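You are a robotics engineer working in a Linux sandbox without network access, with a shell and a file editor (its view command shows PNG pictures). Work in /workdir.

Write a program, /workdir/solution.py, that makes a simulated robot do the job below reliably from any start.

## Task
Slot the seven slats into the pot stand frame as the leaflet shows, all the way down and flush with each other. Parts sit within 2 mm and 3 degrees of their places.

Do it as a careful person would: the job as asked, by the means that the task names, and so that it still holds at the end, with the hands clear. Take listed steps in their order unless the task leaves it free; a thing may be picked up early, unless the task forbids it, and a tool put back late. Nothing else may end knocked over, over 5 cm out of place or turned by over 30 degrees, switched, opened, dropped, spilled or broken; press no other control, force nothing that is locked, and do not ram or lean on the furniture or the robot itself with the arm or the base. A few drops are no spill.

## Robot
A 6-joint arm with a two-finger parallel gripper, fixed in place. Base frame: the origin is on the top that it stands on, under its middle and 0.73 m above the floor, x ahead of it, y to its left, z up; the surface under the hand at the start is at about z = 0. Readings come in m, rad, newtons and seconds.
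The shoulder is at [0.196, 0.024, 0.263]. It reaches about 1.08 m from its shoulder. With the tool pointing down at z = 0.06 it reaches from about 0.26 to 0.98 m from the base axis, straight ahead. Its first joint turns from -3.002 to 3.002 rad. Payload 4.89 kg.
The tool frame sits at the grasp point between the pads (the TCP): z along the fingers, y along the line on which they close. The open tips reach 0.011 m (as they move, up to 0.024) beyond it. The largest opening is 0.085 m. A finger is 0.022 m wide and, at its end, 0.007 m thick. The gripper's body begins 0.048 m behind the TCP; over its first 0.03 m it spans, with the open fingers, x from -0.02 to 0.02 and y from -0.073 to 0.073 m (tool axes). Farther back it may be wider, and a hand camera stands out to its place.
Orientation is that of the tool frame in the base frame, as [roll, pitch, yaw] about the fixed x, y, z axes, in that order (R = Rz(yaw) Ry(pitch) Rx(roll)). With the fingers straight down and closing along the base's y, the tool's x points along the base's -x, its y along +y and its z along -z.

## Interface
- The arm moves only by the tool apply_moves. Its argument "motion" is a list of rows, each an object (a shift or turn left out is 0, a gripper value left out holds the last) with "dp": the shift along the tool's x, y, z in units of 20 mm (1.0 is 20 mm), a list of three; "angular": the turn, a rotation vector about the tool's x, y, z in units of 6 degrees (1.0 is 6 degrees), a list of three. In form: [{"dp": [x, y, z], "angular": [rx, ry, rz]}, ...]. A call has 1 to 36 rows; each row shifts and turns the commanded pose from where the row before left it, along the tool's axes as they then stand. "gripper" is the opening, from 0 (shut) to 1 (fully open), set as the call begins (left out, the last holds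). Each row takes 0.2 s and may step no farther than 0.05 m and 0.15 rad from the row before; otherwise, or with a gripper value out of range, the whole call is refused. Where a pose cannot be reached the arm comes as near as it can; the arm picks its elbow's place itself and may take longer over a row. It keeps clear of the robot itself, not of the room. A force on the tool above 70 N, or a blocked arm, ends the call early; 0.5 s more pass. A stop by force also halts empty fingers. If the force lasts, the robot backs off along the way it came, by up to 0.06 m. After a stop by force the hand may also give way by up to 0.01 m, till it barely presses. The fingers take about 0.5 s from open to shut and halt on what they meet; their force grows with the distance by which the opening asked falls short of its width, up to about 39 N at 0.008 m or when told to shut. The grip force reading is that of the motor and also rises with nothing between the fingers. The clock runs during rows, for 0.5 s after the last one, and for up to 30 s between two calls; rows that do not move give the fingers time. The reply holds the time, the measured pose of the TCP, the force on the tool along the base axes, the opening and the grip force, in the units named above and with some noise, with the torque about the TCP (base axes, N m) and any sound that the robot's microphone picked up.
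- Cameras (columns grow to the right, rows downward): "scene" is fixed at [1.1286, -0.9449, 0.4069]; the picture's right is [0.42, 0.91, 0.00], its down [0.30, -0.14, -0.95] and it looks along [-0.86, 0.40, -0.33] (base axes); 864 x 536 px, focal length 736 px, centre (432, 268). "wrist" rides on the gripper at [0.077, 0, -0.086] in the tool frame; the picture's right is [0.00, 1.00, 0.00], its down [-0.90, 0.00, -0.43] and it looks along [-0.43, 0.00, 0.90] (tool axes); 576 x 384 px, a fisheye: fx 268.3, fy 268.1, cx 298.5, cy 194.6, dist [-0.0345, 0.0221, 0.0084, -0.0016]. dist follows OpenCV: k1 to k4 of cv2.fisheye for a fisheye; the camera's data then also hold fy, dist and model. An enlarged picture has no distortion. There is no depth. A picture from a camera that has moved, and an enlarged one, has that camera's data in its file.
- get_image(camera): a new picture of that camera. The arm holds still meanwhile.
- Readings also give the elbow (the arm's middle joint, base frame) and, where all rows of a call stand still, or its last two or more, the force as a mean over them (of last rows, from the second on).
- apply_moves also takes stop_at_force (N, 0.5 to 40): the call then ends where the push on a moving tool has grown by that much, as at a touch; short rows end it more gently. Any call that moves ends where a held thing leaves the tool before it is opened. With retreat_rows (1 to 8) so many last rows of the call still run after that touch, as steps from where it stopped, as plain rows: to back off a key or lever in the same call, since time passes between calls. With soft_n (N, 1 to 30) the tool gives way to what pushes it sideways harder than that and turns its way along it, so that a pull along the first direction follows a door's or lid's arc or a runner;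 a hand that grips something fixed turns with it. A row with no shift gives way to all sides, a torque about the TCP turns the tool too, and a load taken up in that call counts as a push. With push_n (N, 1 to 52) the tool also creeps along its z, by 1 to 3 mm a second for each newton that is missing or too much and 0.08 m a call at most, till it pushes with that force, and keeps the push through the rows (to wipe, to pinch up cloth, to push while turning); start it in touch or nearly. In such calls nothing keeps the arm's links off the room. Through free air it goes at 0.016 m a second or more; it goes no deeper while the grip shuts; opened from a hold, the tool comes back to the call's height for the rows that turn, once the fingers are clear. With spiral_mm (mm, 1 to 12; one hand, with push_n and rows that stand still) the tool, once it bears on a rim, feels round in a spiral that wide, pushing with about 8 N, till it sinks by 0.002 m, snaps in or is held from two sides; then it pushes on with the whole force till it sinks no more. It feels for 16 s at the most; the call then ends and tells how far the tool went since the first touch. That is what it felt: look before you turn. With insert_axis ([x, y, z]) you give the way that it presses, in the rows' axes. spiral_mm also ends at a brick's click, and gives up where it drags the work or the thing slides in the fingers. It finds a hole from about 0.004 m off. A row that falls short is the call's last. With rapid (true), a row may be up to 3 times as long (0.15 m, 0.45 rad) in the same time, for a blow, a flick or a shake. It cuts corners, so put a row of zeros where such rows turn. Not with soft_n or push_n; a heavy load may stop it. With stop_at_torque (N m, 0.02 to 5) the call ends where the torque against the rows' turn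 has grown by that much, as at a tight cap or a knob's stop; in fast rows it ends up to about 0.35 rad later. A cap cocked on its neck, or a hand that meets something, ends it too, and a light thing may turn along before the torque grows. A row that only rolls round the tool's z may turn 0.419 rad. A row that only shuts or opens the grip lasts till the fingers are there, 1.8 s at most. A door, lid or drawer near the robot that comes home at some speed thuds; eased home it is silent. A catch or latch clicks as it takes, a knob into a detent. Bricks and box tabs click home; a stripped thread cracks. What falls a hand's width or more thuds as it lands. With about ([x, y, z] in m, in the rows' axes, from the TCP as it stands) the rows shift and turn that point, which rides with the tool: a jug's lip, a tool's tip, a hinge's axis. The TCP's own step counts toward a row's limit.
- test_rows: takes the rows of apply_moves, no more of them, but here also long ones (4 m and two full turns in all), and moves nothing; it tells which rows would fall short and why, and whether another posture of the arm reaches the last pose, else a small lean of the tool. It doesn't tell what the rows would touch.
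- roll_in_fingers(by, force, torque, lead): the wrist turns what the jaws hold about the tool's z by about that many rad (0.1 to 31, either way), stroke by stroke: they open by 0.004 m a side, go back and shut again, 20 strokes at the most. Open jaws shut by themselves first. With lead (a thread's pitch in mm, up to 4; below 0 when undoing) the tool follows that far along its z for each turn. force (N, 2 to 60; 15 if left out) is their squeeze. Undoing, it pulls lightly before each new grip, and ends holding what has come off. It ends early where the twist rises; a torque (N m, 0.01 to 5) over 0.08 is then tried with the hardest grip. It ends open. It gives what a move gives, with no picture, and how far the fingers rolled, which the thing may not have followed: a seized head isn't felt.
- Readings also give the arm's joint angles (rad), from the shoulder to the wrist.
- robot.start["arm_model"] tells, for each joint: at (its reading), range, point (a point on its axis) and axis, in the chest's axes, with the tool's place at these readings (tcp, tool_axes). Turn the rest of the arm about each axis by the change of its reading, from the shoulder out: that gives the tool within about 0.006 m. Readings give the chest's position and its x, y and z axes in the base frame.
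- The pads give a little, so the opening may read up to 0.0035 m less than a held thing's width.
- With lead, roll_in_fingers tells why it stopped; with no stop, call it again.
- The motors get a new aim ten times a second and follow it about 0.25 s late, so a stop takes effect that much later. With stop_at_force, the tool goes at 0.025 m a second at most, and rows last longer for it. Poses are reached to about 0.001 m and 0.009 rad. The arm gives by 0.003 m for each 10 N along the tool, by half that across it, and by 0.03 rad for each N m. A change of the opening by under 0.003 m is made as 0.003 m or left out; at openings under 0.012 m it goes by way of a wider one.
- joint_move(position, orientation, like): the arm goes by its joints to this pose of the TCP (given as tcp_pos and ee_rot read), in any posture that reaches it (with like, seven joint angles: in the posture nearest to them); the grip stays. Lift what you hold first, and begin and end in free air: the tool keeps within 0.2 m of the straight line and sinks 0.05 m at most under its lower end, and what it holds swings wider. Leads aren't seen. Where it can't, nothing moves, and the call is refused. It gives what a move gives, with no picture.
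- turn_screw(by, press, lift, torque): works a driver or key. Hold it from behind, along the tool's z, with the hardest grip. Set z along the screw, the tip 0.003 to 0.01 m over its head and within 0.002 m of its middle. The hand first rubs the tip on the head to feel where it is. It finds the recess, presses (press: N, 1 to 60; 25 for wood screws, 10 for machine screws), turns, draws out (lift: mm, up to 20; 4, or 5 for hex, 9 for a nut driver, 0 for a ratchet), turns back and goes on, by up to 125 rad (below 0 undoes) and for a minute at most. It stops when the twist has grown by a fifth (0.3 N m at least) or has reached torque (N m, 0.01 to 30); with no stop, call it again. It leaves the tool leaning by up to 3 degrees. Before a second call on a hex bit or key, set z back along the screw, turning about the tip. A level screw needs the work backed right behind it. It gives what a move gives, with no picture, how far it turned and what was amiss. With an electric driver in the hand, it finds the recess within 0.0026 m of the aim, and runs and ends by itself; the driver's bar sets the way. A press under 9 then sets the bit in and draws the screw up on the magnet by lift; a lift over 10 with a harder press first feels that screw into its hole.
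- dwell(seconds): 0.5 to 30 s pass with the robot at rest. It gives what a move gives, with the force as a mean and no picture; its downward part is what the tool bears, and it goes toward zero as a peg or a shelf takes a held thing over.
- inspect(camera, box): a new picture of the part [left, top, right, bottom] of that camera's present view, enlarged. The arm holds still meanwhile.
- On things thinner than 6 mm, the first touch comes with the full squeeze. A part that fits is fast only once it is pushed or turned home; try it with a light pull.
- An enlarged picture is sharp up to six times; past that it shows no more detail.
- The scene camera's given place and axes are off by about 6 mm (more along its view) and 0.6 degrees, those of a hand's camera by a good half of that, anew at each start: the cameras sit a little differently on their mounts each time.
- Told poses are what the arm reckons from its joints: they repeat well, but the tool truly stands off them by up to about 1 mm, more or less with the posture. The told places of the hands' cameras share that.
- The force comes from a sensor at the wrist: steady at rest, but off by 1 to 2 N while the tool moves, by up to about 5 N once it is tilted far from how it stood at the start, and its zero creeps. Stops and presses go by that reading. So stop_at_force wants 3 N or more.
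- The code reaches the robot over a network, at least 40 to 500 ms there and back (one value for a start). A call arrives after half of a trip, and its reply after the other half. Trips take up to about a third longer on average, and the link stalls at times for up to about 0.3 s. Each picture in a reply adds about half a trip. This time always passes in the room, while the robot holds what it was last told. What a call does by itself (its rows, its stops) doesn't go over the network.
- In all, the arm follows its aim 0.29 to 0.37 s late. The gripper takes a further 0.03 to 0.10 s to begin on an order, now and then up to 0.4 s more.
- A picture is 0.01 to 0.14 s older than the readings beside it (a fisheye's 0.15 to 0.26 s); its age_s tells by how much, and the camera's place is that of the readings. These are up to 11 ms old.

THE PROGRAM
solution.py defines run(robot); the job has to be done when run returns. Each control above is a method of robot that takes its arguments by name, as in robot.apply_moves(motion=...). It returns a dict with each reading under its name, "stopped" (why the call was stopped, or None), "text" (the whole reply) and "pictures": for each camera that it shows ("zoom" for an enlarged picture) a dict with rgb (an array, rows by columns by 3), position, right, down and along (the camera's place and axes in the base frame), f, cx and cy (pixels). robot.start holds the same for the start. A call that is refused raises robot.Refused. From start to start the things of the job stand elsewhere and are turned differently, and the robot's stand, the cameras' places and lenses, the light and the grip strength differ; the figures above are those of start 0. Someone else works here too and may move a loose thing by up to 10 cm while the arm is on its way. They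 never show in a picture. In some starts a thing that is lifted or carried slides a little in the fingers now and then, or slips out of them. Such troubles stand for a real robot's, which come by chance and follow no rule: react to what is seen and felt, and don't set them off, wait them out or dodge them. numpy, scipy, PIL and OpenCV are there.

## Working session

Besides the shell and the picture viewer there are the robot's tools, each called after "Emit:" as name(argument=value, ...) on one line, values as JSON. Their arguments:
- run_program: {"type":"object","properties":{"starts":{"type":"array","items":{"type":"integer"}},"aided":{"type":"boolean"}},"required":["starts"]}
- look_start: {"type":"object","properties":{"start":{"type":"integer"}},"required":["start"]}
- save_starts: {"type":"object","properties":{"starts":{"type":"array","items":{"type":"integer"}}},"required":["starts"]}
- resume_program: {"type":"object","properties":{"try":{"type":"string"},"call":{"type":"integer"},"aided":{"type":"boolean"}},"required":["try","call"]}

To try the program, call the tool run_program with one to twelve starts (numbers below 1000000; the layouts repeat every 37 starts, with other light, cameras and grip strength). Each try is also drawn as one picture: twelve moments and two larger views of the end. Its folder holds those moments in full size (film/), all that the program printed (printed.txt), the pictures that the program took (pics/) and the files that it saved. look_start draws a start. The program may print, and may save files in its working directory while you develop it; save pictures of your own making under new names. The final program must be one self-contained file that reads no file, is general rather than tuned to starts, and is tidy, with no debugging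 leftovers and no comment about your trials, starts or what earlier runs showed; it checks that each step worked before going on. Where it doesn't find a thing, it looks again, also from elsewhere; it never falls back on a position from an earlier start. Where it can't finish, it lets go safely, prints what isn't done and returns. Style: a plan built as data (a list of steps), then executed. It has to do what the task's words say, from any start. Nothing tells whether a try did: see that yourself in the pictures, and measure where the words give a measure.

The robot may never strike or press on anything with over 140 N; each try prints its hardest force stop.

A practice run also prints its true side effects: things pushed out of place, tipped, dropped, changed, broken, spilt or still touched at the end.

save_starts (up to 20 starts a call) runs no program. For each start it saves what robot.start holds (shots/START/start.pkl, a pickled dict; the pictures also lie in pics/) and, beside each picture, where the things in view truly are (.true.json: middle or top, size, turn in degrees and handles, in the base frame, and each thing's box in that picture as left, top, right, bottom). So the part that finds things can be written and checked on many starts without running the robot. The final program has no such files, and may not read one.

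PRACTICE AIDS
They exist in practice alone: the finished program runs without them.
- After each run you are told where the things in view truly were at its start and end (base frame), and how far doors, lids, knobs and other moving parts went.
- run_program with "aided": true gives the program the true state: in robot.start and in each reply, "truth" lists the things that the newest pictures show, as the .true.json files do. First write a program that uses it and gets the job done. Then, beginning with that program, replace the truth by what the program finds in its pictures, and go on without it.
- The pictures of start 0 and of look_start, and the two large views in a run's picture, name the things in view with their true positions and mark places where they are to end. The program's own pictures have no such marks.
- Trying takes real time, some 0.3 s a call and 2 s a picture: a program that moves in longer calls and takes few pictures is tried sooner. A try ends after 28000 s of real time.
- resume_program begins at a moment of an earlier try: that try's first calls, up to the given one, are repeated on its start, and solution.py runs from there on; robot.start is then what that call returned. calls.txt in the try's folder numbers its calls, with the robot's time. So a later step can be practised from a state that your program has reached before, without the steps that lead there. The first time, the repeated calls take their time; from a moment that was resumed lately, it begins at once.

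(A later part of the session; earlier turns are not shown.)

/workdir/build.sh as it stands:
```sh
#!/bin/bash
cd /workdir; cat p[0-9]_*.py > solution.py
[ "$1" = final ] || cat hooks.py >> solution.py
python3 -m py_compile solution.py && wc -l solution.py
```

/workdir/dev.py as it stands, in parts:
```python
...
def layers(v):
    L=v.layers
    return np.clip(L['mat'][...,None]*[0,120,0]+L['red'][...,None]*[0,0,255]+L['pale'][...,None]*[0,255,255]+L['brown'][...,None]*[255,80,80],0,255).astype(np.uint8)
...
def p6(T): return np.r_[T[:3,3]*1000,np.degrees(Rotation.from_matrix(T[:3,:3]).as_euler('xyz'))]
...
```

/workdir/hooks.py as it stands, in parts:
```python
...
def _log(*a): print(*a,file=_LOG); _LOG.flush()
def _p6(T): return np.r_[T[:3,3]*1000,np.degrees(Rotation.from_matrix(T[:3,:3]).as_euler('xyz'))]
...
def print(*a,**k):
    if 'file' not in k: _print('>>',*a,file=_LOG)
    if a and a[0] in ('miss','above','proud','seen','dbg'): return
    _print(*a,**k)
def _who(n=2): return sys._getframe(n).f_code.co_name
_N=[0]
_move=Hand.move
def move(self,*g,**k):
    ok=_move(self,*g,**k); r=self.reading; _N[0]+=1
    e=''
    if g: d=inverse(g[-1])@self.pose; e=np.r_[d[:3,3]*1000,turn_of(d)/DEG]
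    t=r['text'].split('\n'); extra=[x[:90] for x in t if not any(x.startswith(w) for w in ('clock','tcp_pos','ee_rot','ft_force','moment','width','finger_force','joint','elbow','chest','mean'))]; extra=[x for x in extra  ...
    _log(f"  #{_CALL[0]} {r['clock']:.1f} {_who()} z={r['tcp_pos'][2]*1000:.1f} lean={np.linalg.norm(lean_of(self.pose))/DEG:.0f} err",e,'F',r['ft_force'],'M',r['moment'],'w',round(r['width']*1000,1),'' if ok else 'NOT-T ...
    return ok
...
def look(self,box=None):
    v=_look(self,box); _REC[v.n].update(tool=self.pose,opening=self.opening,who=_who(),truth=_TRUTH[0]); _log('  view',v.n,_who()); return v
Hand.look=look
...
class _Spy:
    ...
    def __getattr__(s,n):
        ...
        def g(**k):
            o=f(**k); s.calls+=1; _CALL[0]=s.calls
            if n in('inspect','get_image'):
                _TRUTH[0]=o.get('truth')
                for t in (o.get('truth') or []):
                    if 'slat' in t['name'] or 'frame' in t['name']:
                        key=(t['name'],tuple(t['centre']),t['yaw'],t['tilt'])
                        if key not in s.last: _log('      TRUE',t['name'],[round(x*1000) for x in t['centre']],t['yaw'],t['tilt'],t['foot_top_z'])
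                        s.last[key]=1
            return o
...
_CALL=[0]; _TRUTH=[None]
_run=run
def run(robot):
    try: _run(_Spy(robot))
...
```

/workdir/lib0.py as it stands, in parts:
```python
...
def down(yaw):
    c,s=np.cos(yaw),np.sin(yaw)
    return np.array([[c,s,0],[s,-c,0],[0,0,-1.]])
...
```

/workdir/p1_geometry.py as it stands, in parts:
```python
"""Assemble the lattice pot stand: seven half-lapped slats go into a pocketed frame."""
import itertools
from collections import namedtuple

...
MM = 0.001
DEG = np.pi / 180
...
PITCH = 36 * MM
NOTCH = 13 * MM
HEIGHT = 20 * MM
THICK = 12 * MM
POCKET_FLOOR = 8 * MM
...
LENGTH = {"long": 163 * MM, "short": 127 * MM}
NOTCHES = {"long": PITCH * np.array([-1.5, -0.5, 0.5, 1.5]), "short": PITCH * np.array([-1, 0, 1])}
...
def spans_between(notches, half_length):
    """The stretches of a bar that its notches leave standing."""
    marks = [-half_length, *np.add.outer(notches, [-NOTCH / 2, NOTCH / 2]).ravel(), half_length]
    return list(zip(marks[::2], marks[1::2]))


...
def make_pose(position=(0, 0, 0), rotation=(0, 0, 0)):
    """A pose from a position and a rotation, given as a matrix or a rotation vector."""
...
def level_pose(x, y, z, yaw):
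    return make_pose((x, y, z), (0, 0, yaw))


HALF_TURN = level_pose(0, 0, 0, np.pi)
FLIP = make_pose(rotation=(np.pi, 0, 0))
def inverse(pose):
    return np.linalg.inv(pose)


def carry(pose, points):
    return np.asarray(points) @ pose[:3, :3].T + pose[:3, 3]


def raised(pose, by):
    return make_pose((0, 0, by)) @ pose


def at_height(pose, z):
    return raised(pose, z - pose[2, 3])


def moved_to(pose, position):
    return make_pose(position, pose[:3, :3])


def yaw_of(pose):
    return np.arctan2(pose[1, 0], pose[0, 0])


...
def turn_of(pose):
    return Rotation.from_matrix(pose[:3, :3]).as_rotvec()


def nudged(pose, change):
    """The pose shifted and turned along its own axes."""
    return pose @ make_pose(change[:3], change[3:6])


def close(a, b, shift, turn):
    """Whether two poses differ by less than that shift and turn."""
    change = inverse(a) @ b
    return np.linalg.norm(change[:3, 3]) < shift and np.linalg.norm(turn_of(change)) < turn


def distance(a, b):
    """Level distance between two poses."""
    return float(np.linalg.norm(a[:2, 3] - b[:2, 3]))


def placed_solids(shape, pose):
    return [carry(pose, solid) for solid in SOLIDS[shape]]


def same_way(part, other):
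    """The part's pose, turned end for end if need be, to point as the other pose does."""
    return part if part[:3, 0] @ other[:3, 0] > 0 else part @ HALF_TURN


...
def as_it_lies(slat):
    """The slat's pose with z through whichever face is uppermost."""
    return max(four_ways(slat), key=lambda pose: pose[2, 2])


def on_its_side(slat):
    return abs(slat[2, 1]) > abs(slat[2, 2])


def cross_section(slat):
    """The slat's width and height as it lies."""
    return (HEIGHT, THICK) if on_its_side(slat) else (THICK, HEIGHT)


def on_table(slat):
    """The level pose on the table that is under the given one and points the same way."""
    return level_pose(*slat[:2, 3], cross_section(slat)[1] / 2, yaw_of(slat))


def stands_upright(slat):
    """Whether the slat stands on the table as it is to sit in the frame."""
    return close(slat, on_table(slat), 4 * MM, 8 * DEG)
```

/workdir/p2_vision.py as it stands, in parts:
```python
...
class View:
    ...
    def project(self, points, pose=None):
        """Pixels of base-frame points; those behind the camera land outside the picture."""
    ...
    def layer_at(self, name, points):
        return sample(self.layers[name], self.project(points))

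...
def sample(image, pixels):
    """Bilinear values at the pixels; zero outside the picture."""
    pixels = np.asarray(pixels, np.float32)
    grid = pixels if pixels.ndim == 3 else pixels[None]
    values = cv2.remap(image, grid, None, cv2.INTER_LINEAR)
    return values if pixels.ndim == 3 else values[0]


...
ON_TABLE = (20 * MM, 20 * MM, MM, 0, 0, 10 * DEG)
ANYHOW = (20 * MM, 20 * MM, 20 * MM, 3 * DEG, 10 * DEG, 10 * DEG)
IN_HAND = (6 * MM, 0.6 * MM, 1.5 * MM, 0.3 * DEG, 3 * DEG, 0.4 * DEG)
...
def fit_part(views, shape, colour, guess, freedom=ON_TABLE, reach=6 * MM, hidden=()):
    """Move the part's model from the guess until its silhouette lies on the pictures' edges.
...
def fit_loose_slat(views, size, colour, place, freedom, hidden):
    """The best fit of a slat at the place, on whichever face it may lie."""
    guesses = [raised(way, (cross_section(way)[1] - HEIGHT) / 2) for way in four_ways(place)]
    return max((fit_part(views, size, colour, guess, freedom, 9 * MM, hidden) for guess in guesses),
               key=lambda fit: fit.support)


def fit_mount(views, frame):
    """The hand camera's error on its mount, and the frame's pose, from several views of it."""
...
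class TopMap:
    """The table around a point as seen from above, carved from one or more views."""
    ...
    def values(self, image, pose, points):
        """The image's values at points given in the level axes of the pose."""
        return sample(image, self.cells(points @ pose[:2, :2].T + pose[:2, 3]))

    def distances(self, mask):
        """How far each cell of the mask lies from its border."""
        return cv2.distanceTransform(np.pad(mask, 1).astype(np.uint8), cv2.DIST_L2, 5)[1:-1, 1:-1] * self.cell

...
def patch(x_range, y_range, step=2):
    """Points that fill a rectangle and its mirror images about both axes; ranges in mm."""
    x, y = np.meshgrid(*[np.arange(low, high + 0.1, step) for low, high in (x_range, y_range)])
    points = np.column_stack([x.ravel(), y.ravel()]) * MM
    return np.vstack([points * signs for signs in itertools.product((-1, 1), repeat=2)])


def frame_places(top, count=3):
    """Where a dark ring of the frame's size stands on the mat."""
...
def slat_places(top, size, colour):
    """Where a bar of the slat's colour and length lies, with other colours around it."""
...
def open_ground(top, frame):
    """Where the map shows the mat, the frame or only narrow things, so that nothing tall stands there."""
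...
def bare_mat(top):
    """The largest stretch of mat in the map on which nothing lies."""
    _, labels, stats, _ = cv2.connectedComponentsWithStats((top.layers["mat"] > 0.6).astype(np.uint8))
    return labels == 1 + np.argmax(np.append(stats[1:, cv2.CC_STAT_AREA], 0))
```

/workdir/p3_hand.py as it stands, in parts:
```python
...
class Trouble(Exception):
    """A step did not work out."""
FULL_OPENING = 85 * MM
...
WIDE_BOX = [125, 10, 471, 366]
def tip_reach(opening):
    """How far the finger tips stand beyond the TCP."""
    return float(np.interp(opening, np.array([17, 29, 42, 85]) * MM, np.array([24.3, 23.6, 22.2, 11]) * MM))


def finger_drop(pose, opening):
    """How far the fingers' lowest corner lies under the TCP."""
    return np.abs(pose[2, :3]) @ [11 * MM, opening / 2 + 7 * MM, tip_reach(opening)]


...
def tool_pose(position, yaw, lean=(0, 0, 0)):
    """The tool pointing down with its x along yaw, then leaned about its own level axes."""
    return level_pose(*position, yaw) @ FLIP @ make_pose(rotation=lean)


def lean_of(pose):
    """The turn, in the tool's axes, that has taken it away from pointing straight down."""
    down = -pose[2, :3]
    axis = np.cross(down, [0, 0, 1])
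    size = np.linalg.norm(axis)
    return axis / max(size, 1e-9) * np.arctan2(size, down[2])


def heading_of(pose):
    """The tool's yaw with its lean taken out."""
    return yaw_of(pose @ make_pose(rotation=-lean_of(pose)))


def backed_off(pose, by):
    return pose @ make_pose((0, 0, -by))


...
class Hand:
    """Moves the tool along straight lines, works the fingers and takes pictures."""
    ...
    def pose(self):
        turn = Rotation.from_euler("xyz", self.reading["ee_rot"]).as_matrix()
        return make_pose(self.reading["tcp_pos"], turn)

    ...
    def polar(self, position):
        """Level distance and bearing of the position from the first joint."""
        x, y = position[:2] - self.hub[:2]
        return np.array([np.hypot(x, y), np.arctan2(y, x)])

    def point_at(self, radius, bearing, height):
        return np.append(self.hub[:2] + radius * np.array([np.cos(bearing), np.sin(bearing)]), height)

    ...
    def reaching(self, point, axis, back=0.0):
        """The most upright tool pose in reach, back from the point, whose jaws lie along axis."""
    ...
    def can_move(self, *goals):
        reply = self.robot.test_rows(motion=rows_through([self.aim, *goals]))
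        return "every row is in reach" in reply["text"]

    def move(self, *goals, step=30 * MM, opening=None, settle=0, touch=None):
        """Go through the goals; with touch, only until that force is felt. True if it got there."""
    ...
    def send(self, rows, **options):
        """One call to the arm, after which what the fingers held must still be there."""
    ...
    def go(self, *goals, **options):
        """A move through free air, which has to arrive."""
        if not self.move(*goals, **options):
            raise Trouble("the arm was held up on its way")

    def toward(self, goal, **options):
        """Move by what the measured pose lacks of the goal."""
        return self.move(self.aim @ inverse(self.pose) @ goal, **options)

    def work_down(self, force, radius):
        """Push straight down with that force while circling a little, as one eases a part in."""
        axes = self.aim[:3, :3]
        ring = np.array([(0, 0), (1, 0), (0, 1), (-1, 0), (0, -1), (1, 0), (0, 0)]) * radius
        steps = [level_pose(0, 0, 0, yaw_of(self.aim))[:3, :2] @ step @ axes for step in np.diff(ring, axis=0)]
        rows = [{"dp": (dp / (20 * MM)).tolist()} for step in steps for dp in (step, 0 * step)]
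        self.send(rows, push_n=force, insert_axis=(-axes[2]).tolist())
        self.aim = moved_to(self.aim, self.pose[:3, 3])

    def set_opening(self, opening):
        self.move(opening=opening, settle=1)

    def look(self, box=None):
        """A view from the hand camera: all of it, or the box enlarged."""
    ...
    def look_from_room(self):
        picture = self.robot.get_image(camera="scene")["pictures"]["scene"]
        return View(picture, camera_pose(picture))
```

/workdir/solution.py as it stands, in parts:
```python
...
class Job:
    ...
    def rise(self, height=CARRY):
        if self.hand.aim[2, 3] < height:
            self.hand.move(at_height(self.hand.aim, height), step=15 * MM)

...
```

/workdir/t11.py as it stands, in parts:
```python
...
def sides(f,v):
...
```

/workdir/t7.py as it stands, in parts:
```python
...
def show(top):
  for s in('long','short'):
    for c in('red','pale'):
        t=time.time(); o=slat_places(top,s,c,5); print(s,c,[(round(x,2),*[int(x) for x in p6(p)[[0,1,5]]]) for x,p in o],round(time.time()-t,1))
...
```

```bash
cd /workdir && cat > p4_job.py <<'EOF'
# ------------------------------------------------------------------ the job

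Seat = namedtuple("Seat", "size colour offset")

# Heights of the TCP: over the leaflet, for an overview, and for moving about with an empty hand.
HIGH, SURVEY, LOW = 0.34, 0.24, 0.11
# Heights of a held slat's middle: on its way, and over its seat.
CARRIED, HOVER = 50 * MM, 44 * MM
# Heights of what a fallen slat may have come to rest on.
FLOORS = (0, 12 * MM, 24 * MM)
# How far down a slat the fingers reach, how far above home it meets its pockets or
# notches, and how far short of the fingers' lowest place it may be let go.
BITE = {"long": 12 * MM, "short": 7.5 * MM}
ENTRY = {"long": 12 * MM, "short": 20 * MM}
SPARE = {"long": 5 * MM, "short": 2.5 * MM}
TIP = tip_reach(THICK)


def seat_pose(frame, seat):
    if seat.size == "long":
        return frame @ level_pose(0, seat.offset, POCKET_FLOOR, 0)
    return frame @ level_pose(seat.offset, 0, POCKET_FLOOR, np.pi / 2)


def in_line(slat, other, aside):
    """Whether two slats overlap along one line, to within that distance to the side."""
    off = inverse(other) @ slat
    return abs(off[0, 3]) < 60 * MM and abs(off[1, 3]) < aside and abs(off[1, 0]) < np.sin(6 * DEG)


def end_grip(size):
    """The tool's pose in a lying slat's axes when it holds the end, leaning out beyond it."""
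    tips = (LENGTH[size] / 2 - 18.3 * MM, 0, 4 * MM)
    return backed_off(tool_pose(tips, np.pi, (0, np.pi / 4, 0)), TIP)


def upended(slat, size, tilt, yaw):
    """The lying slat turned by yaw and tilted, with its lower end just off the table."""
    height = LENGTH[size] / 2 * np.sin(tilt) + HEIGHT / 2 * np.cos(tilt) + 8 * MM
    return at_height(slat, height) @ level_pose(0, 0, 0, yaw) @ make_pose(rotation=(0, -tilt, 0))


def raising(slat, size, yaw):
    """Tool poses that raise a lying slat by its end until it hangs plumb, turned by yaw."""
    return [upended(slat, size, share * np.pi / 2, share * yaw) @ end_grip(size) for share in np.linspace(0, 1, 7)]


class Job:
    def __init__(self, robot):
        self.hand = Hand(robot)
        self.frame = None
        self.filled = []        # seats that are done
        self.overview = []      # the latest wide views of the table
        self.visited = []       # places in these views that have been dealt with
        self.closeups = []      # the latest close views of a slat
        self.clearing = None    # the free place where a fallen slat was laid
        self.grip = None        # the held slat's pose, as it lay, in the tool's axes
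        self.origin = None      # where the held slat lay
        self.last_at = None     # where the present slat last left the hand

    # ---- getting about

    def over_frame(self, height, twist, shift=(0, 0)):
        return self.hand.facing([*(self.frame[:2, 3] + shift), height], twist)

    def rise(self, height=LOW):
        if self.hand.aim[2, 3] < height:
            self.hand.go(at_height(self.hand.aim, height), step=15 * MM)

    def climb(self):
        """Get above everything on the table, stepping aside where the arm cannot rise straight."""
        hand = self.hand
        radius, bearing = hand.polar(hand.aim[:3, 3])
        for aside in np.array([0, 2, -2, 4, -4, 6, -6]) * DEG:
            goal = moved_to(hand.aim, hand.point_at(radius, bearing + aside, HIGH))
            if hand.can_move(goal):
                hand.go(goal, step=15 * MM)
                return
        raise Trouble("the arm cannot rise")

    def travel(self, goal, **options):
        """Go to the goal. Long ways and wide turns lead over the frame, where there is room."""
        hand = self.hand
        middle = [*self.frame[:2, 3], max(hand.aim[2, 3], goal[2, 3])]
        way = [] if close(hand.aim, goal, 0.12, 30 * DEG) else [moved_to(hand.aim, middle), moved_to(goal, middle)]
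        hand.go(*way, goal, **options)

    # ---- finding the frame

    def spot_frame(self, position, height):
        """Swing round to look down at the position; True if the frame stands about there."""
        hand = self.hand
        start = [*hand.polar(hand.aim[:3, 3]), hand.twist(hand.aim)]
        radius, bearing = hand.polar(position)
        arc = [hand.facing(hand.point_at(r, b, height), twist)
               for r, b, twist in np.linspace(start, [np.clip(radius, 0.45, 0.82), bearing, 0], 6)[1:]]
        if not hand.can_move(*arc):
            return False
        hand.go(*arc, settle=3)
        view = hand.look()
        score, guess = frame_places(TopMap([view], hand.aim[:2, 3], 0.45, 3 * MM, (3 * MM, 17 * MM)), 1)[0]
        fit = fit_part([view], "frame", "brown", guess, (20 * MM, 20 * MM, 5 * MM, 0, 0, 10 * DEG), 8 * MM)
        if score < 0.3 or not fit.sound:
            return False
        self.settle_frame(fit.pose)
        return True

    def settle_frame(self, pose):
        self.frame = at_height(pose if self.frame is None else same_way(pose, self.frame), HEIGHT / 2)

    def find_frame(self):
        """Look where the frame was last, then where the room camera shows one, then from on high."""
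        hand = self.hand
        if self.frame is not None:
            self.rise(SURVEY)
            if self.spot_frame(self.frame[:3, 3], SURVEY):
                return
        self.climb()
        room = TopMap([hand.look_from_room()], hand.hub, 1.1, 5 * MM, (3 * MM, 17 * MM))
        places = [place for score, place in frame_places(room) if score > 0.25] + [hand.aim]
        if not any(self.spot_frame(place[:3, 3], HIGH) for place in places):
            raise Trouble("the frame was not found")

    def calibrate(self):
        """Learn how the hand camera sits on its mount from views of the frame from all sides."""
        hand = self.hand
        views = []
        for height, twist, shift, box in (
                (SURVEY, 0, (0, 0), None), (SURVEY, 115, (0, 0), None), (0.12, 115, (0, 0), WIDE_BOX),
                (0.14, 0, (0.04, 0), WIDE_BOX), (0.14, 0, (-0.04, 0), WIDE_BOX),
                (0.12, -115, (0, 0), WIDE_BOX), (SURVEY, -115, (0, 0), None)):
            hand.go(self.over_frame(height, twist * DEG, shift), settle=3)
            views.append(hand.look(box))
        error, frame = fit_mount(views, self.frame)
        fits = [fit_part([view], "frame", "brown", frame, reach=2 * MM) for view in views]
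        if not all(fit.sound and close(fit.pose, frame, 2 * MM, DEG) for fit in fits):
            raise Trouble("the views of the frame disagree")
        hand.mount, self.frame = hand.mount @ error, frame
        self.overview, self.visited = [view for view in views if view.fisheye is not None], []

    # ---- finding slats

    def survey(self, height=SURVEY):
        self.rise(height)
        views = []
        for twist in (-115, 0, 115):
            self.hand.go(self.over_frame(height, twist * DEG), settle=3)
            views.append(self.hand.look())
        self.overview, self.visited = views, []

    def table_map(self):
        return TopMap(self.overview, self.frame[:2, 3], 0.46, 2 * MM)

    def seated_solids(self, colours=("red", "pale")):
        return [solid for seat in self.filled if seat.colour in colours
                for solid in placed_solids(seat.size, seat_pose(self.frame, seat))]

    def loose_places(self, seat, views, centre, half_width, floors):
        """(score, pose) of what looks like such a slat in the views, outside the filled seats."""
        seated = [seat_pose(self.frame, other) for other in self.filled if other.colour == seat.colour]
        places = []
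        for floor in floors:
            top = TopMap(views, centre[:2, 3], half_width, 2 * MM, (floor + 2 * MM, floor + 11 * MM))
            places += [(score, raised(place, floor)) for score, place in slat_places(top, seat.size, seat.colour)
                       if score > 0.3 and not any(in_line(place, other, 12 * MM) for other in seated)]
        return places

    def places_on_table(self, seat, floors):
        """Likely places of such a slat, clear of tall things: the plainest, then the nearest first."""
        top = self.table_map()
        ground, about = open_ground(top, self.frame), patch((0, 60), (0, 30), 6)
        places = [(self.hand.polar(place[:3, 3])[0] / 4 - score, place)
                  for score, place in self.loose_places(seat, self.overview, self.frame, 0.46, floors)
                  if top.values(ground, place, about).mean() > 0.9]
        return [place for _, place in sorted(places, key=lambda entry: entry[0])]

    def places_near(self, seat, guess, floors):
        places = self.loose_places(seat, self.closeups, guess, 0.2, floors)
        return [place for _, place in sorted(places, key=lambda entry: 10 * distance(entry[1], guess) - entry[0])]

    def look_along(self, place, offset):
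        """A close view of the place, from that far toward the frame's side of it."""
        side = place[:3, 1] * (offset if place[:2, 1] @ (self.frame - place)[:2, 3] > 0 else -offset)
        self.rise()
        self.travel(self.hand.reaching(at_height(place, LOW)[:3, 3] + side, place[:3, 0]),
                    opening=FULL_OPENING, settle=3)
        return self.hand.look(WIDE_BOX)

    def look_closely(self, seat, guess, fallen=False):
        """The pose of such a slat at or near the guess, or None. Unless upright it takes two views."""
        hidden = self.seated_solids([seat.colour])
        self.closeups = [self.look_along(guess, 55 * MM)]
        for place in [] if fallen else self.places_near(seat, guess, FLOORS[:1])[:1]:
            fit = fit_loose_slat(self.closeups, seat.size, seat.colour, place, ON_TABLE, hidden)
            if fit.sound and fit.support > 0.75 and stands_upright(fit.pose):
                return on_table(fit.pose)
        for guess in self.places_near(seat, guess, FLOORS)[:1]:
            self.closeups.append(self.look_along(guess, -15 * MM))
            fits = [fit_loose_slat(self.closeups, seat.size, seat.colour, place, ANYHOW, hidden)
                    for place in self.places_near(seat, guess, FLOORS)[:3] if distance(place, guess) < 30 * MM]
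            for fit in sorted(fits, key=lambda fit: -fit.support):
                if fit.support > 0.45:
                    return on_table(fit.pose) if stands_upright(fit.pose) else fit.pose
        return None

    def find_slat(self, seat):
        """Look where the slat last was, then where the overview shows one, then in a new overview."""
        if self.last_at is not None:
            slat = self.look_closely(seat, self.last_at, fallen=True)
            if slat is not None:
                return slat
        for floors in (FLOORS[:1], FLOORS):
            if floors == FLOORS:
                self.survey(HIGH)
            for guess in self.places_on_table(seat, floors)[:6]:
                if all(distance(guess, other) > 15 * MM for other in self.visited):
                    slat = self.look_closely(seat, guess)
                    self.visited.append(guess if slat is None else slat)
                    if slat is not None:
                        return slat
        raise Trouble("no such slat was found")

    # ---- taking and setting down

    def grasp_for(self, seat, slat, along):
        """The tool pose and opening that take the slat from above, that far from its middle."""
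        width, height = cross_section(slat)
        bite = 8 * MM if on_its_side(slat) else BITE[seat.size]
        point = carry(as_it_lies(slat), [along, 0, height / 2 - bite])
        grasp = self.hand.reaching(point, slat[:3, 0], TIP)
        opening = width + 9 * MM + 10 * MM * np.sin(np.linalg.norm(lean_of(grasp)))
        point[2] = max(point[2], 1.5 * MM + np.abs(grasp[2, :2]) @ [11 * MM, opening / 2 + 7 * MM])
        return self.hand.reaching(point, slat[:3, 0], TIP), opening

    def room_beside(self, slat, along, length):
        """The share of bare mat on the slat's right and on its left, about that point of it."""
        top = TopMap(self.closeups, slat[:2, 3], 0.12, 2 * MM)
        half = cross_section(slat)[0] / 2 / MM
        points = patch((0, length / 2 / MM), (half + 5, half + 11)) + [along, 0]
        shares = top.values(top.layers["mat"], on_table(slat), points)
        return shares[points[:, 1] < 0].mean(), shares[points[:, 1] > 0].mean()

    def grasp_points(self, seat, slat):
        """Where along the slat to take it: first where there is room, and near its middle."""
        points = [np.mean(span) for span in spans_between(NOTCHES[seat.size], LENGTH[seat.size] / 2)]
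        if seat.size == "short" and not on_its_side(slat):
            points.append(0.0)
        if slat[2, 3] > POCKET_FLOOR + HEIGHT:
            return sorted(points, key=abs)
        return sorted(points, key=lambda along: (min(self.room_beside(slat, along, 22 * MM)) < 0.5, abs(along)))

    def close_on(self, slat):
        """Shut the fingers on the slat, which lines itself up between them."""
        hand = self.hand
        hand.set_opening(0)
        if not (hand.holding and hand.opening < HEIGHT + 5 * MM):
            hand.set_opening(hand.opening + 10 * MM)
            raise Trouble("the fingers missed the slat")
        self.origin = same_way(as_it_lies(slat), hand.pose)
        held = inverse(hand.pose) @ self.origin
        self.grip = make_pose(held[:3, 3] * [1, 0, 1], (0, -np.arctan2(held[2, 0], held[0, 0]), 0)) @ FLIP

    def pick(self, seat, slat, along):
        """Take the slat at that point and lift it. False if the fingers find no room there."""
        hand = self.hand
        grasp, opening = self.grasp_for(seat, slat, along)
        hand.go(backed_off(grasp, 25 * MM), opening=opening, settle=3, touch=8)
        facing = same_way(slat, grasp)
        along, slat = along * np.sign(facing[:3, 0] @ slat[:3, 0]), facing
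        fit = fit_part([hand.look(WIDE_BOX)], seat.size, seat.colour, slat, reach=3 * MM,
                       hidden=self.seated_solids([seat.colour]))
        seen = fit.sound_in_front if stands_upright(slat) else fit.support > 0.35
        if not (seen and close(fit.pose, slat, 4 * MM, 3 * DEG)):
            raise Trouble("the slat is no longer where it was")
        slat = at_height(fit.pose, slat[2, 3])
        grasp, _ = self.grasp_for(seat, slat, along)
        hand.toward(grasp, step=4 * MM, touch=5)
        if not close(hand.pose, grasp, 3 * MM, 2 * DEG):
            self.rise(grasp[2, 3] + 45 * MM)
            return False
        self.close_on(slat)
        lowest = np.vstack(placed_solids(seat.size, slat))[:, 2].min()
        self.rise(hand.aim[2, 3] + max(CARRIED - HEIGHT / 2 - lowest, 15 * MM))
        return True

    def holding_at(self, slat):
        """The tool pose that has the held slat in that pose, either way round."""
        return min((pose @ inverse(self.grip) for pose in (slat, slat @ HALF_TURN)),
                   key=lambda pose: abs(self.hand.twist(pose)))

    def bring(self, place):
        """Carry the held slat, level and at an easy pace, to above the place."""
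        height = max(CARRIED, place[2, 3] + 20 * MM)
        self.travel(self.holding_at(level_pose(*place[:2, 3], height, yaw_of(place))), step=15 * MM)

    def lower(self):
        """Lower the held slat until something bears it."""
        hand = self.hand
        if hand.move(at_height(hand.aim, finger_drop(hand.aim, hand.opening) - 5 * MM), step=2 * MM, touch=4):
            raise Trouble("nothing bears the slat")

    def slat_left(self):
        self.last_at, self.grip = on_table(self.hand.pose @ self.grip), None

    def release(self, gap=9 * MM):
        self.slat_left()
        self.hand.set_opening(self.hand.opening + gap)

    # ---- a slat that has fallen

    def drag_clear(self, slat):
        """Draw the slat toward its free side with the shut finger tips on top of it."""
        hand = self.hand
        right, left = self.room_beside(slat, 0, 0.12)
        top = carry(as_it_lies(slat), [0, 0, cross_section(slat)[1] / 2])
        goal = hand.reaching(top, slat[:3, 0], tip_reach(0))
        hand.go(raised(goal, 20 * MM), opening=0, settle=2)
        hand.move(raised(goal, -8 * MM), step=1.5 * MM, touch=4)
        hand.drag(on_table(slat)[:3, 1] * np.copysign(25 * MM, left - right), 4)
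        self.last_at = on_table(moved_to(slat, hand.pose[:3, 3]))

    def find_clearing(self, size):
        """A place on bare mat, far from tall things, where the arm can stand a slat on end."""
        hand, top = self.hand, self.table_map()
        bare, ground = top.distances(bare_mat(top)), top.distances(open_ground(top, self.frame))
        under_slat, under_hand = (np.linspace((a, 0), (b, 0), 12) for a, b in ((-0.08, 0.09), (-0.05, 0.18)))
        places = []
        for radius, aside, yaw in itertools.product(
                np.arange(0.46, 0.63, 0.02), np.arange(-50, 51, 2) * DEG, np.array([0, -20, 20]) * DEG):
            bearing = hand.polar(self.frame[:3, 3])[1] + aside
            place = level_pose(*hand.point_at(radius, bearing, HEIGHT / 2), bearing + yaw)
            places.append((min(top.values(bare, place, under_slat).min() / 0.06,
                               top.values(ground, place, under_hand).min() / 0.14), place))
        for room, place in sorted(places, key=lambda entry: -entry[0])[:30]:
            one_way, other_way = (raising(place, size, side * np.pi / 4) for side in (-1, 1))
            if room > 0.4 and hand.can_move(at_height(one_way[0], LOW), *one_way, *other_way[::-1]):
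                return place
        raise Trouble("there is no free place to lay the slat")

    def in_clearing(self, slat):
        return self.clearing is not None and close(
            same_way(as_it_lies(slat), self.clearing), self.clearing, 20 * MM, 8 * DEG)

    def turn_over(self, seat, slat):
        """A quarter turn toward upright: stand the slat on end, take its other faces, lay it down."""
        hand = self.hand
        lying = on_table(same_way(slat, self.clearing))
        swing = -np.copysign(np.pi / 2, slat[:3, 2] @ lying[:3, 1])
        grasp = lying @ end_grip(seat.size)
        hand.go(at_height(backed_off(grasp, 25 * MM), LOW), opening=HEIGHT + 14 * MM)
        hand.go(backed_off(grasp, 25 * MM), settle=2, touch=8)
        hand.toward(grasp, step=3 * MM, touch=5)
        if not close(hand.pose, grasp, 3 * MM, 2 * DEG):
            raise Trouble("the fingers met something at the slat's end")
        self.close_on(lying)
        hand.go(*raising(lying, seat.size, -swing / 2), step=12 * MM, settle=3)
        self.lower()
        self.release(25 * MM)
        pivot = make_pose(lying[:3, 3])
        hand.go(*[pivot @ level_pose(0, 0, 0, share * swing) @ inverse(pivot) @ hand.aim
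                  for share in np.linspace(0, 1, 19)[1:]], settle=3)
        hand.set_opening(0)
        if not hand.holding:
            raise Trouble("the slat did not stay standing")
        self.grip = inverse(end_grip(seat.size)) @ HALF_TURN
        hand.go(*raising(lying, seat.size, swing / 2)[::-1], step=12 * MM, settle=2)
        self.lower()
        self.release()
        hand.go(backed_off(hand.aim, 25 * MM), step=5 * MM)
        self.rise()
        hand.go(hand.facing(at_height(lying, LOW)[:3, 3]))

    def fetch(self, seat):
        """Get such a slat into the hand, upright and by its middle. False if it is in its seat."""
        for _ in range(7):
            slat = self.find_slat(seat)
            home = seat_pose(self.frame, seat)
            if in_line(slat, home, 3 * MM) and close(same_way(slat, home), home, 8 * MM, 8 * DEG):
                return False
            if self.in_clearing(slat) and not stands_upright(slat):
                self.turn_over(seat, slat)
                continue
            along = next((along for along in self.grasp_points(seat, slat)[:3] if self.pick(seat, slat, along)), None)
            if along is None:
                self.drag_clear(slat)
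            elif abs(along) < MM and stands_upright(slat):
                return True
            else:
                self.clearing = self.find_clearing(seat.size)
                self.bring(self.clearing)
                self.lower()
                self.release()
        raise Trouble("the slat could not be set upright")

    # ---- slotting a slat in

    def sight_seat(self, seat):
        """Hover over the seat and measure both it and the held slat. Gives the slat's goal."""
        hand = self.hand
        goal = self.holding_at(at_height(seat_pose(self.frame, seat), HOVER))
        hand.go(goal, step=5 * MM, touch=5, settle=3)
        view = hand.look(WIDE_BOX)
        held = fit_part([view], seat.size, seat.colour, hand.pose @ self.grip, IN_HAND)
        if not held.sound_in_front:
            raise Trouble("the slat has shifted in the fingers")
        frame = fit_part([view], "frame", "brown", self.frame,
                         hidden=self.seated_solids() + placed_solids(seat.size, held.pose))
        if not frame.sound:
            raise Trouble("the frame is no longer where it was")
        self.settle_frame(frame.pose)
        self.grip = inverse(hand.pose) @ held.pose
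        return same_way(seat_pose(frame.pose, seat), held.pose)

    def line_up(self, seat, target):
        """Bring the slat over the target. The arm's steps are coarse, so its misses are averaged out."""
        hand = self.hand
        goal = target @ inverse(self.grip)
        ends = np.array([[-1, 0, 0], [1, 0, 0]]) * LENGTH[seat.size] / 2 - [0, 0, HEIGHT / 2]
        hand.toward(goal, step=4 * MM, touch=5, settle=2)
        for count in range(2, 7):
            miss = inverse(hand.pose) @ goal
            aim = nudged(hand.aim, np.append(miss[:3, 3], turn_of(miss)) / count)
            hand.move(raised(nudged(aim, [2 * MM, 2 * MM, 0, 0, 0, 1.5 * DEG]), 2 * MM), aim, settle=2)
            off = carry(inverse(target) @ hand.pose @ self.grip, ends) - ends
            if np.abs(off[:, :2]).max() < (0.3 + 0.1 * count) * MM:
                return

    def insert(self, seat):
        """Lower the held slat into its pockets, as deep as the fingers can follow, and let go."""
        hand = self.hand
        self.bring(seat_pose(self.frame, seat))
        for _ in range(4):
            home = self.sight_seat(seat)
            self.line_up(seat, raised(home, ENTRY[seat.size] + 3 * MM))
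            lowest = (home @ inverse(self.grip))[2, 3]
            if seat.size == "short":
                lowest = max(lowest, POCKET_FLOOR + HEIGHT + finger_drop(hand.pose, THICK))
            hand.move(raised(hand.aim, lowest - hand.pose[2, 3]), step=MM, touch=8, settle=1)
            if hand.pose[2, 3] > lowest + SPARE[seat.size]:
                hand.work_down(6, 1.2 * MM)
            if hand.pose[2, 3] < lowest + SPARE[seat.size]:
                self.release(7 * MM)
                return
            hand.go(raised(hand.aim, CARRIED - (hand.pose @ self.grip)[2, 3]), step=3 * MM)
        raise Trouble("the slat does not go into its pockets")

    def press(self, seat, along, force):
        """Press on the seated slat with shut fingers. Gives how far it stands proud there."""
        hand = self.hand
        home = seat_pose(self.frame, seat)
        goal = tool_pose(carry(home, [along, 0, HEIGHT / 2 + tip_reach(0)]), yaw_of(same_way(home, hand.aim)))
        self.rise(goal[2, 3] + 18 * MM)
        hand.go(raised(goal, 18 * MM), opening=0, settle=2)
        hand.move(raised(goal, -12 * MM), step=1.5 * MM, touch=force)
        return hand.pose[2, 3] - goal[2, 3]

    def press_home(self, seat):
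        """Press the slat's middle, and if that is not enough, harder and at both ends as well."""
        end = LENGTH[seat.size] / 2 - 11 * MM
        for points, force, allowed in (([0], 12, MM), ([-end, end, 0], 22, 1.4 * MM)):
            proud = [self.press(seat, along, force) for along in points]
            if all(-3 * MM < height < allowed for height in proud):
                return
        raise Trouble("the slat is not all the way down")

    def seen_in_seat(self, view, seat):
        top = np.array([[x, 0, HEIGHT / 2] for x in np.linspace(-0.47, 0.47, 40) * LENGTH[seat.size]])
        if seat.size == "long":
            top = top[np.abs(top[:, :1] - NOTCHES["long"]).min(axis=1) > NOTCH / 2 + 2 * MM]
        points = carry(seat_pose(self.frame, seat), top)
        clear = sample(view.clear, view.project(points)) > 0.5
        return clear.any() and view.layer_at(seat.colour, points[clear]).mean() > 0.6

    def place(self, seat):
        if self.fetch(seat):
            self.insert(seat)
        self.press_home(seat)
        self.rise(0.09)
        self.hand.move(opening=FULL_OPENING, settle=4)
        if not self.seen_in_seat(self.hand.look(WIDE_BOX), seat):
            raise Trouble("the slat is not in its seat")
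        self.filled.append(seat)
        self.last_at = None

    def check_stand(self):
        """See that every slat is still in its seat, and lift the hand clear."""
        hand = self.hand
        hand.go(self.over_frame(0.14, hand.twist(hand.aim)), opening=FULL_OPENING, settle=3)
        view = hand.look(WIDE_BOX)
        if not all(self.seen_in_seat(view, seat) for seat in self.filled):
            raise Trouble("a slat is not in its seat")
        self.rise(SURVEY)

    # ---- when something goes wrong

    def withdraw(self):
        """Set down what the hand holds, where it came from if possible, and lift the hand clear."""
        hand = self.hand
        if hand.holding:
            with contextlib.suppress(Trouble):
                self.rise(hand.aim[2, 3] + CARRIED - (hand.pose @ self.grip)[2, 3])
                self.bring(self.origin)
        if hand.holding:
            self.lower()
            self.release()
        if self.grip is not None:
            self.slat_left()
        self.rise()
        hand.move(hand.facing(hand.aim[:3, 3], hand.twist(hand.aim), lean_of(hand.aim) * [1, 0, 0]),
                  opening=FULL_OPENING)

    def take_stock(self):
        """Start afresh from an empty hand and a new look at the table."""
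        self.withdraw()
        self.find_frame()
        self.survey()


# ------------------------------------------------------------------ the plan

Step = namedtuple("Step", "name action arguments", defaults=[()])

PLAN = [
    Step("find the frame", Job.find_frame),
    Step("measure the frame", Job.calibrate),
    Step("slot in the long red slat", Job.place, [Seat("long", "red", 0)]),
    Step("slot in the first long pale slat", Job.place, [Seat("long", "pale", PITCH)]),
    Step("slot in the second long pale slat", Job.place, [Seat("long", "pale", -PITCH)]),
    Step("slot in the first short pale slat", Job.place, [Seat("short", "pale", PITCH / 2)]),
    Step("slot in the second short pale slat", Job.place, [Seat("short", "pale", -PITCH / 2)]),
    Step("slot in the first short red slat", Job.place, [Seat("short", "red", 1.5 * PITCH)]),
    Step("slot in the second short red slat", Job.place, [Seat("short", "red", -1.5 * PITCH)]),
    Step("check the finished stand", Job.check_stand),
]
ATTEMPTS = 6


def carry_out(job, step, refusal):
    """Do one step, taking stock and trying again when it goes wrong. True if it worked."""
    for attempt in range(ATTEMPTS):
        try:
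            if attempt:
                job.take_stock()
            step.action(job, *step.arguments)
            return True
        except (Trouble, refusal) as trouble:
            print(f"{step.name}: {trouble}")
    return False


def run(robot):
    job = Job(robot)
    for number, step in enumerate(PLAN):
        if not carry_out(job, step, robot.Refused):
            with contextlib.suppress(Trouble, robot.Refused):
                job.withdraw()
            print("Not done:", "; ".join(left.name for left in PLAN[number:]))
            return
    print("All seven slats are in the frame, pressed home and flush.")
EOF
python3 - <<'EOF'
s=open('/workdir/p1_geometry.py').read()
s=s.replace("import itertools\n","import contextlib\nimport itertools\n")
open('/workdir/p1_geometry.py','w').write(s)
s=open('/workdir/p3_hand.py').read()
s=s.replace('''    def work_down(self, force, radius):
        """Push straight down with that force while circling a little, as one eases a part in."""
        axes = self.aim[:3, :3]
        ring = np.array([(0, 0), (1, 0), (0, 1), (-1, 0), (0, -1), (1, 0), (0, 0)]) * radius
        steps = [level_pose(0, 0, 0, yaw_of(self.aim))[:3, :2] @ step @ axes for step in np.diff(ring, axis=0)]
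        rows = [{"dp": (dp / (20 * MM)).tolist()} for step in steps for dp in (step, 0 * step)]
        self.send(rows, push_n=force, insert_axis=(-axes[2]).tolist())
        self.aim = moved_to(self.aim, self.pose[:3, 3])
''','''    def slide(self, shifts, force):
        """Make the level shifts (base frame) while pushing straight down with that force."""
        axes = self.aim[:3, :3]
        rows = [{"dp": (shift @ axes / (20 * MM)).tolist()} for shift in shifts]
        self.send(rows, push_n=force, insert_axis=(-axes[2]).tolist())
        self.aim = moved_to(self.aim, self.pose[:3, 3])

    def work_down(self, force, radius):
        """Push down while circling a little, as one eases a part in."""
        ring = np.array([(0, 0), (1, 0), (0, 1), (-1, 0), (0, -1), (1, 0), (0, 0)]) * radius
        steps = np.diff(ring, axis=0) @ level_pose(0, 0, 0, yaw_of(self.aim))[:3, :2].T
        self.slide([shift for step in steps for shift in (step, 0 * step)], force)
''')
open('/workdir/p3_hand.py','w').write(s)
s=open('/workdir/p4_job.py').read()
s=s.replace("hand.drag(on_table(slat)[:3, 1] * np.copysign(25 * MM, left - right), 4)","step = on_table(slat)[:3, 1] * np.copysign(2 * MM, left - right)\n        hand.slide([0 * step] * 3 + [step] * 12, 4)")
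open('/workdir/p4_job.py','w').write(s)
EOF
cat > t19.py <<'EOF'
from dev import *
for sz in ('long','short'):
    g=end_grip(sz); print(p6(g)); print(g[:3,:3])
    for p in raising(level_pose(0.5,0,0.01,0),sz,np.pi/4): print(p6(p)[:3],p[:3,2],heading_of(p)/DEG,lean_of(p)/DEG)
EOF
python3 t19.py
```

```text
[ 80.38  -0.    21.18 180.   -45.   180.  ]
[[-0.71  0.   -0.71]
 [-0.    1.    0.  ]
 [ 0.71  0.   -0.71]]
[580.38  -0.    39.18] [-0.71  0.   -0.71] 180.0 [-0. 45.  0.]
[571.54   9.42  80.02] [-0.5  -0.07 -0.87] -172.5 [-0. 30.  0.]
[557.01  15.28 115.95] [-0.25 -0.07 -0.97] -165.0 [-0. 15.  0.]
[538.67  16.02 144.52] [-0.  0. -1.] -157.5 [-0. -0.  0.]
[518.92  10.92 163.79] [ 0.22  0.13 -0.97] -150.0 [ -0. -15.   0.]
[500.27   0.21 172.44] [ 0.4   0.3  -0.87] -142.5 [ -0. -30.   0.]
[485.02 -14.98 169.88] [ 0.5   0.5  -0.71] -135.0 [ -0. -45.   0.]
[ 62.38  -0.    21.18 180.   -45.   180.  ]
[[-0.71  0.   -0.71]
 [-0.    1.    0.  ]
 [ 0.71  0.   -0.71]]
[562.38  -0.    39.18] [-0.71  0.   -0.71] 180.0 [-0. 45.  0.]
[554.31   7.15  70.7 ] [-0.5  -0.07 -0.87] -172.5 [-0. 30.  0.]
[541.95  11.24  97.95] [-0.25 -0.07 -0.97] -165.0 [-0. 15.  0.]
[526.92  11.15 119.06] [-0.  0. -1.] -157.5 [-0. -0.  0.]
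[511.13   6.42 132.61] [ 0.22  0.13 -0.97] -150.0 [ -0. -15.   0.]
[496.58  -2.63 137.66] [ 0.4   0.3  -0.87] -142.5 [ -0. -30.   0.]
[485.02 -14.98 133.88] [ 0.5   0.5  -0.71] -135.0 [ -0. -45.   0.]
```

```bash
cd /workdir && python3 - <<'EOF'
s=open('p4_job.py').read()
s=s.replace("            self.hand.go(at_height(self.hand.aim, height), step=15 * MM)","            self.hand.move(at_height(self.hand.aim, height), step=15 * MM)")
s=s.replace('''        self.rise()
        hand.move(hand.facing(hand.aim[:3, 3], hand.twist(hand.aim), lean_of(hand.aim) * [1, 0, 0]),
                  opening=FULL_OPENING)
''','''        self.rise()
        if self.frame is not None:
            hand.go(self.over_frame(hand.aim[2, 3], hand.twist(hand.aim)), opening=FULL_OPENING)
''')
open('p4_job.py','w').write(s)
s=open('hooks.py').read()
s=s.replace('''    ok=_move(self,*g,**k); r=self.reading; _N[0]+=1
''','''    try: ok=_move(self,*g,**k)
    except Trouble:
        _log(f"  #{_CALL[0]} SLIP",_who(),_who(3),_p6(self.pose),self.reading['stopped']); raise
    r=self.reading; _N[0]+=1
''')
s=s.replace('''{r['clock']:.1f} {_who()} z=''','''{r['clock']:.1f} {_who(3) if _who() in ('go','toward','set_opening') else _who()} z=''')
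s=s.replace("_log('  view',v.n,_who())","_log('  view',v.n,_who(),_who(3))")
s=s.replace("if n in('inspect','get_image'):","if n=='test_rows': _log('  test',o['text'][:200])\n            if n in('inspect','get_image'):")
s=s.replace('''_run=run
''','''def _wrap(name,show):
    f=getattr(Job,name)
    def g(self,*a,**k):
        _log('=',name,*[_p6(x) if isinstance(x,np.ndarray) and x.shape==(4,4) else x for x in a],k or '')
        o=f(self,*a,**k); _log('= ->',name,show(self,o)); return o
    setattr(Job,name,g)
_wrap('press',lambda s,o:'proud %.1f'%(o/MM))
for _n in ('look_closely','find_clearing'): _wrap(_n,lambda s,o:None if o is None else _p6(o))
for _n in ('pick','turn_over','drag_clear','insert','place'): _wrap(_n,lambda s,o:o)
_wrap('grasp_points',lambda s,o:np.array(o)/MM)
_wd=Hand.slide
def _slide(self,*a): _wd(self,*a); _log('  slide',_p6(self.pose),self.reading['ft_force'],self.reading['stopped'])
Hand.slide=_slide
_run=run
''')
open('hooks.py','w').write(s)
EOF
./build.sh && python3 -m pyflakes p1_geometry.py 2>/dev/null; cat p[0-9]_*.py > /tmp/s.py; python3 -m pyflakes /tmp/s.py
```

```text
1386 solution.py
python3.13: No module named pyflakes
```

Emit:
run_program(starts=[11,17,18,21], aided=true)

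```text
start 11: the program ran to its end; ended at 753 s after 333 calls; force stops 0; side effects: none; picture: runs/019_start11/film.png
truly, at the start (base frame, m): pot stand frame middle [0.227, -0.627, 0.01], turned 138.0 degrees; long pale slat middle [0.408, -0.768, 0.01], turned -140.0 degrees; long red slat middle [0.339, -0.723, 0.01], turned -151.0 degrees; long pale slat middle [0.411, -0.836, 0.01], turned -130.0 degrees; short red slat middle [0.302, -0.461, 0.01], turned 83.0 degrees; short pale slat middle [0.137, -0.423, 0.01], turned 66.0 degrees; short pale slat middle [0.423, -0.526, 0.01], turned -153.0 degrees; short red slat middle [0.506, -0.627, 0.01], turned 115.0 degrees; blue network plug middle [0.11, -0.291, 0.007], turned -135.0 degrees; yellow network plug middle [0.028, -0.387, 0.007], turned -135.0 degrees; black round plug middle [0.005, -0.245, 0.007], turned -135.0 degrees; white usb plug middle [-0.053, -0.246, 0.007], turned -135.0 degrees
truly, at the end (base frame, m): pot stand frame middle [0.227, -0.627, 0.01], turned 138.0 degrees; long pale slat middle [0.203, -0.654, 0.018], turned -42.0 degrees; long red slat middle [0.227, -0.627, 0.018], turned -42.0 degrees; long pale slat middle [0.251, -0.601, 0.018], turned -42.0 degrees; short red slat middle [0.187, -0.592, 0.018], turned 48.0 degrees; short pale slat middle [0.214, -0.615, 0.018], turned 49.0 degrees; short pale slat middle [0.241, -0.64, 0.018], turned 48.0 degrees; short red slat middle [0.267, -0.663, 0.018], turned 48.0 degrees; pot stand leaflet middle [0.12, -0.848, 0.133], turned 139.0 degrees; yellow network plug middle [0.028, -0.387, 0.007], turned -135.0 degrees; blue network plug middle [0.11, -0.291, 0.007], turned -135.0 degrees
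slot in the long red slat: the slat slipped out of the fingers
slot in the second long pale slat: the slat slipped out of the fingers
slot in the first short pale slat: the slat slipped out of the fingers
All seven slats are in the frame, pressed home and flush.

start 17: the program ran to its end; ended at 405 s after 190 calls; force stops 0; side effects: none; picture: runs/019_start17/film.png
truly, at the start (base frame, m): pot stand frame middle [0.24, -0.665, 0.01], turned 135.0 degrees; long pale slat middle [0.464, -0.686, 0.01], turned 47.0 degrees; long red slat middle [0.432, -0.555, 0.01], turned 59.0 degrees; long pale slat middle [0.344, -0.836, 0.01], turned -140.0 degrees; short red slat middle [0.171, -0.476, 0.01], turned 124.0 degrees; short pale slat middle [0.045, -0.561, 0.01], turned 20.0 degrees; short pale slat middle [0.302, -0.433, 0.01], turned -10.0 degrees; short red slat middle [0.326, -0.776, 0.01], turned -117.0 degrees; blue network plug middle [0.075, -0.326, 0.007], turned -135.0 degrees; yellow network plug middle [-0.008, -0.422, 0.007], turned -135.0 degrees; black round plug middle [-0.031, -0.281, 0.007], turned -135.0 degrees
truly, at the end (base frame, m): pot stand frame middle [0.24, -0.665, 0.01], turned 135.0 degrees; long pale slat middle [0.215, -0.691, 0.018], turned 135.0 degrees; long red slat middle [0.24, -0.665, 0.018], turned 135.0 degrees; long pale slat middle [0.266, -0.64, 0.018], turned -45.0 degrees; short red slat middle [0.202, -0.627, 0.018], turned 45.0 degrees; short pale slat middle [0.253, -0.678, 0.018], turned 45.0 degrees; short pale slat middle [0.227, -0.652, 0.018], turned -135.0 degrees; short red slat middle [0.278, -0.703, 0.018], turned -135.0 degrees; pot stand leaflet middle [0.079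, -0.86, 0.133], turned 132.0 degrees; yellow network plug middle [-0.008, -0.422, 0.007], turned -135.0 degrees; blue network plug middle [0.075, -0.326, 0.007], turned -135.0 degrees
slot in the long red slat: the slat is no longer where it was
All seven slats are in the frame, pressed home and flush.

start 18: the program ran to its end; ended at 593 s after 295 calls; force stops 0; side effects: none; picture: runs/019_start18/film.png
truly, at the start (base frame, m): pot stand frame middle [0.281, -0.658, 0.01], turned -130.0 degrees; long pale slat middle [0.44, -0.793, 0.01], turned -136.0 degrees; long red slat middle [0.457, -0.707, 0.01], turned 44.0 degrees; long pale slat middle [0.564, -0.728, 0.01], turned 39.0 degrees; short red slat middle [0.096, -0.593, 0.01], turned 125.0 degrees; short pale slat middle [0.194, -0.554, 0.01], turned -147.0 degrees; short pale slat middle [0.196, -0.484, 0.01], turned 41.0 degrees; short red slat middle [0.394, -0.443, 0.01], turned 114.0 degrees; pot stand leaflet middle [0.093, -0.847, 0.133], turned 136.0 degrees; wiring chart middle [-0.3, -0.455, 0.133], turned 135.0 degrees
truly, at the end (base frame, m): pot stand frame middle [0.281, -0.659, 0.01], turned -130.0 degrees; long pale slat middle [0.309, -0.682, 0.018], turned -130.0 degrees; long red slat middle [0.281, -0.659, 0.018], turned 50.0 degrees; long pale slat middle [0.253, -0.637, 0.018], turned 50.0 degrees; short red slat middle [0.315, -0.618, 0.018], turned 141.0 degrees; short pale slat middle [0.27, -0.673, 0.018], turned -40.0 degrees; short pale slat middle [0.293, -0.646, 0.018], turned 140.0 degrees; short red slat middle [0.247, -0.701, 0.018], turned 141.0 degrees; pot stand leaflet middle [0.093, -0.847, 0.133], turned 136.0 degrees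; yellow network plug middle [0.063, -0.423, 0.007], turned -135.0 degrees; blue network plug middle [0.145, -0.326, 0.007], turned -135.0 degrees
truly, parts that move: safe three key slides from 0 (shut) to 2 (open) mm: -0 at the start, -0 to -0 on the way, -0 at the end; safe two key slides from 0 (shut) to 2 (open) mm: -0 at the start, -0 to -0 on the way, -0 at the end; safe six key slides from 0 (shut) to 2 (open) mm: -0 at the start, -0 to -0 on the way, -0 at the end; safe one key slides from 0 (shut) to 2 (open) mm: -0 at the start, -0 to -0 on the way, -0 at the end
slot in the second short red slat: the slat is not all the way down
slot in the second short red slat: the slat is not all the way down
All seven slats are in the frame, pressed home and flush.

start 21: the program ran to its end; ended at 348 s after 178 calls; force stops 0; side effects: none; picture: runs/019_start21/film.png
truly, at the start (base frame, m): pot stand frame middle [0.249, -0.659, 0.01], turned -63.0 degrees; long pale slat middle [0.364, -0.788, 0.01], turned -135.0 degrees; long red slat middle [0.368, -0.731, 0.01], turned -135.0 degrees; long pale slat middle [0.381, -0.842, 0.01], turned 55.0 degrees; short red slat middle [0.353, -0.386, 0.01], turned 120.0 degrees; short pale slat middle [0.133, -0.529, 0.01], turned -132.0 degrees; short pale slat middle [0.1, -0.433, 0.01], turned 9.0 degrees; short red slat middle [0.431, -0.559, 0.01], turned 155.0 degrees; wiring chart middle [-0.335, -0.42, 0.133], turned 135.0 degrees; pot stand leaflet middle [0.094, -0.862, 0.133], turned 134.0 degrees
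truly, at the end (base frame, m): pot stand frame middle [0.249, -0.659, 0.01], turned -63.0 degrees; long pale slat middle [0.217, -0.676, 0.018], turned -63.0 degrees; long red slat middle [0.248, -0.66, 0.018], turned -63.0 degrees; long pale slat middle [0.281, -0.643, 0.018], turned 117.0 degrees; short red slat middle [0.224, -0.612, 0.018], turned 27.0 degrees; short pale slat middle [0.257, -0.676, 0.018], turned -153.0 degrees; short pale slat middle [0.24, -0.644, 0.018], turned 27.0 degrees; short red slat middle [0.273, -0.708, 0.018], turned 27.0 degrees; pot stand leaflet middle [0.094, -0.862, 0.133], turned 134.0 degrees; yellow network plug middle [0.028, -0.387, 0.007], turned -135.0 degrees
All seven slats are in the frame, pressed home and flush.
```

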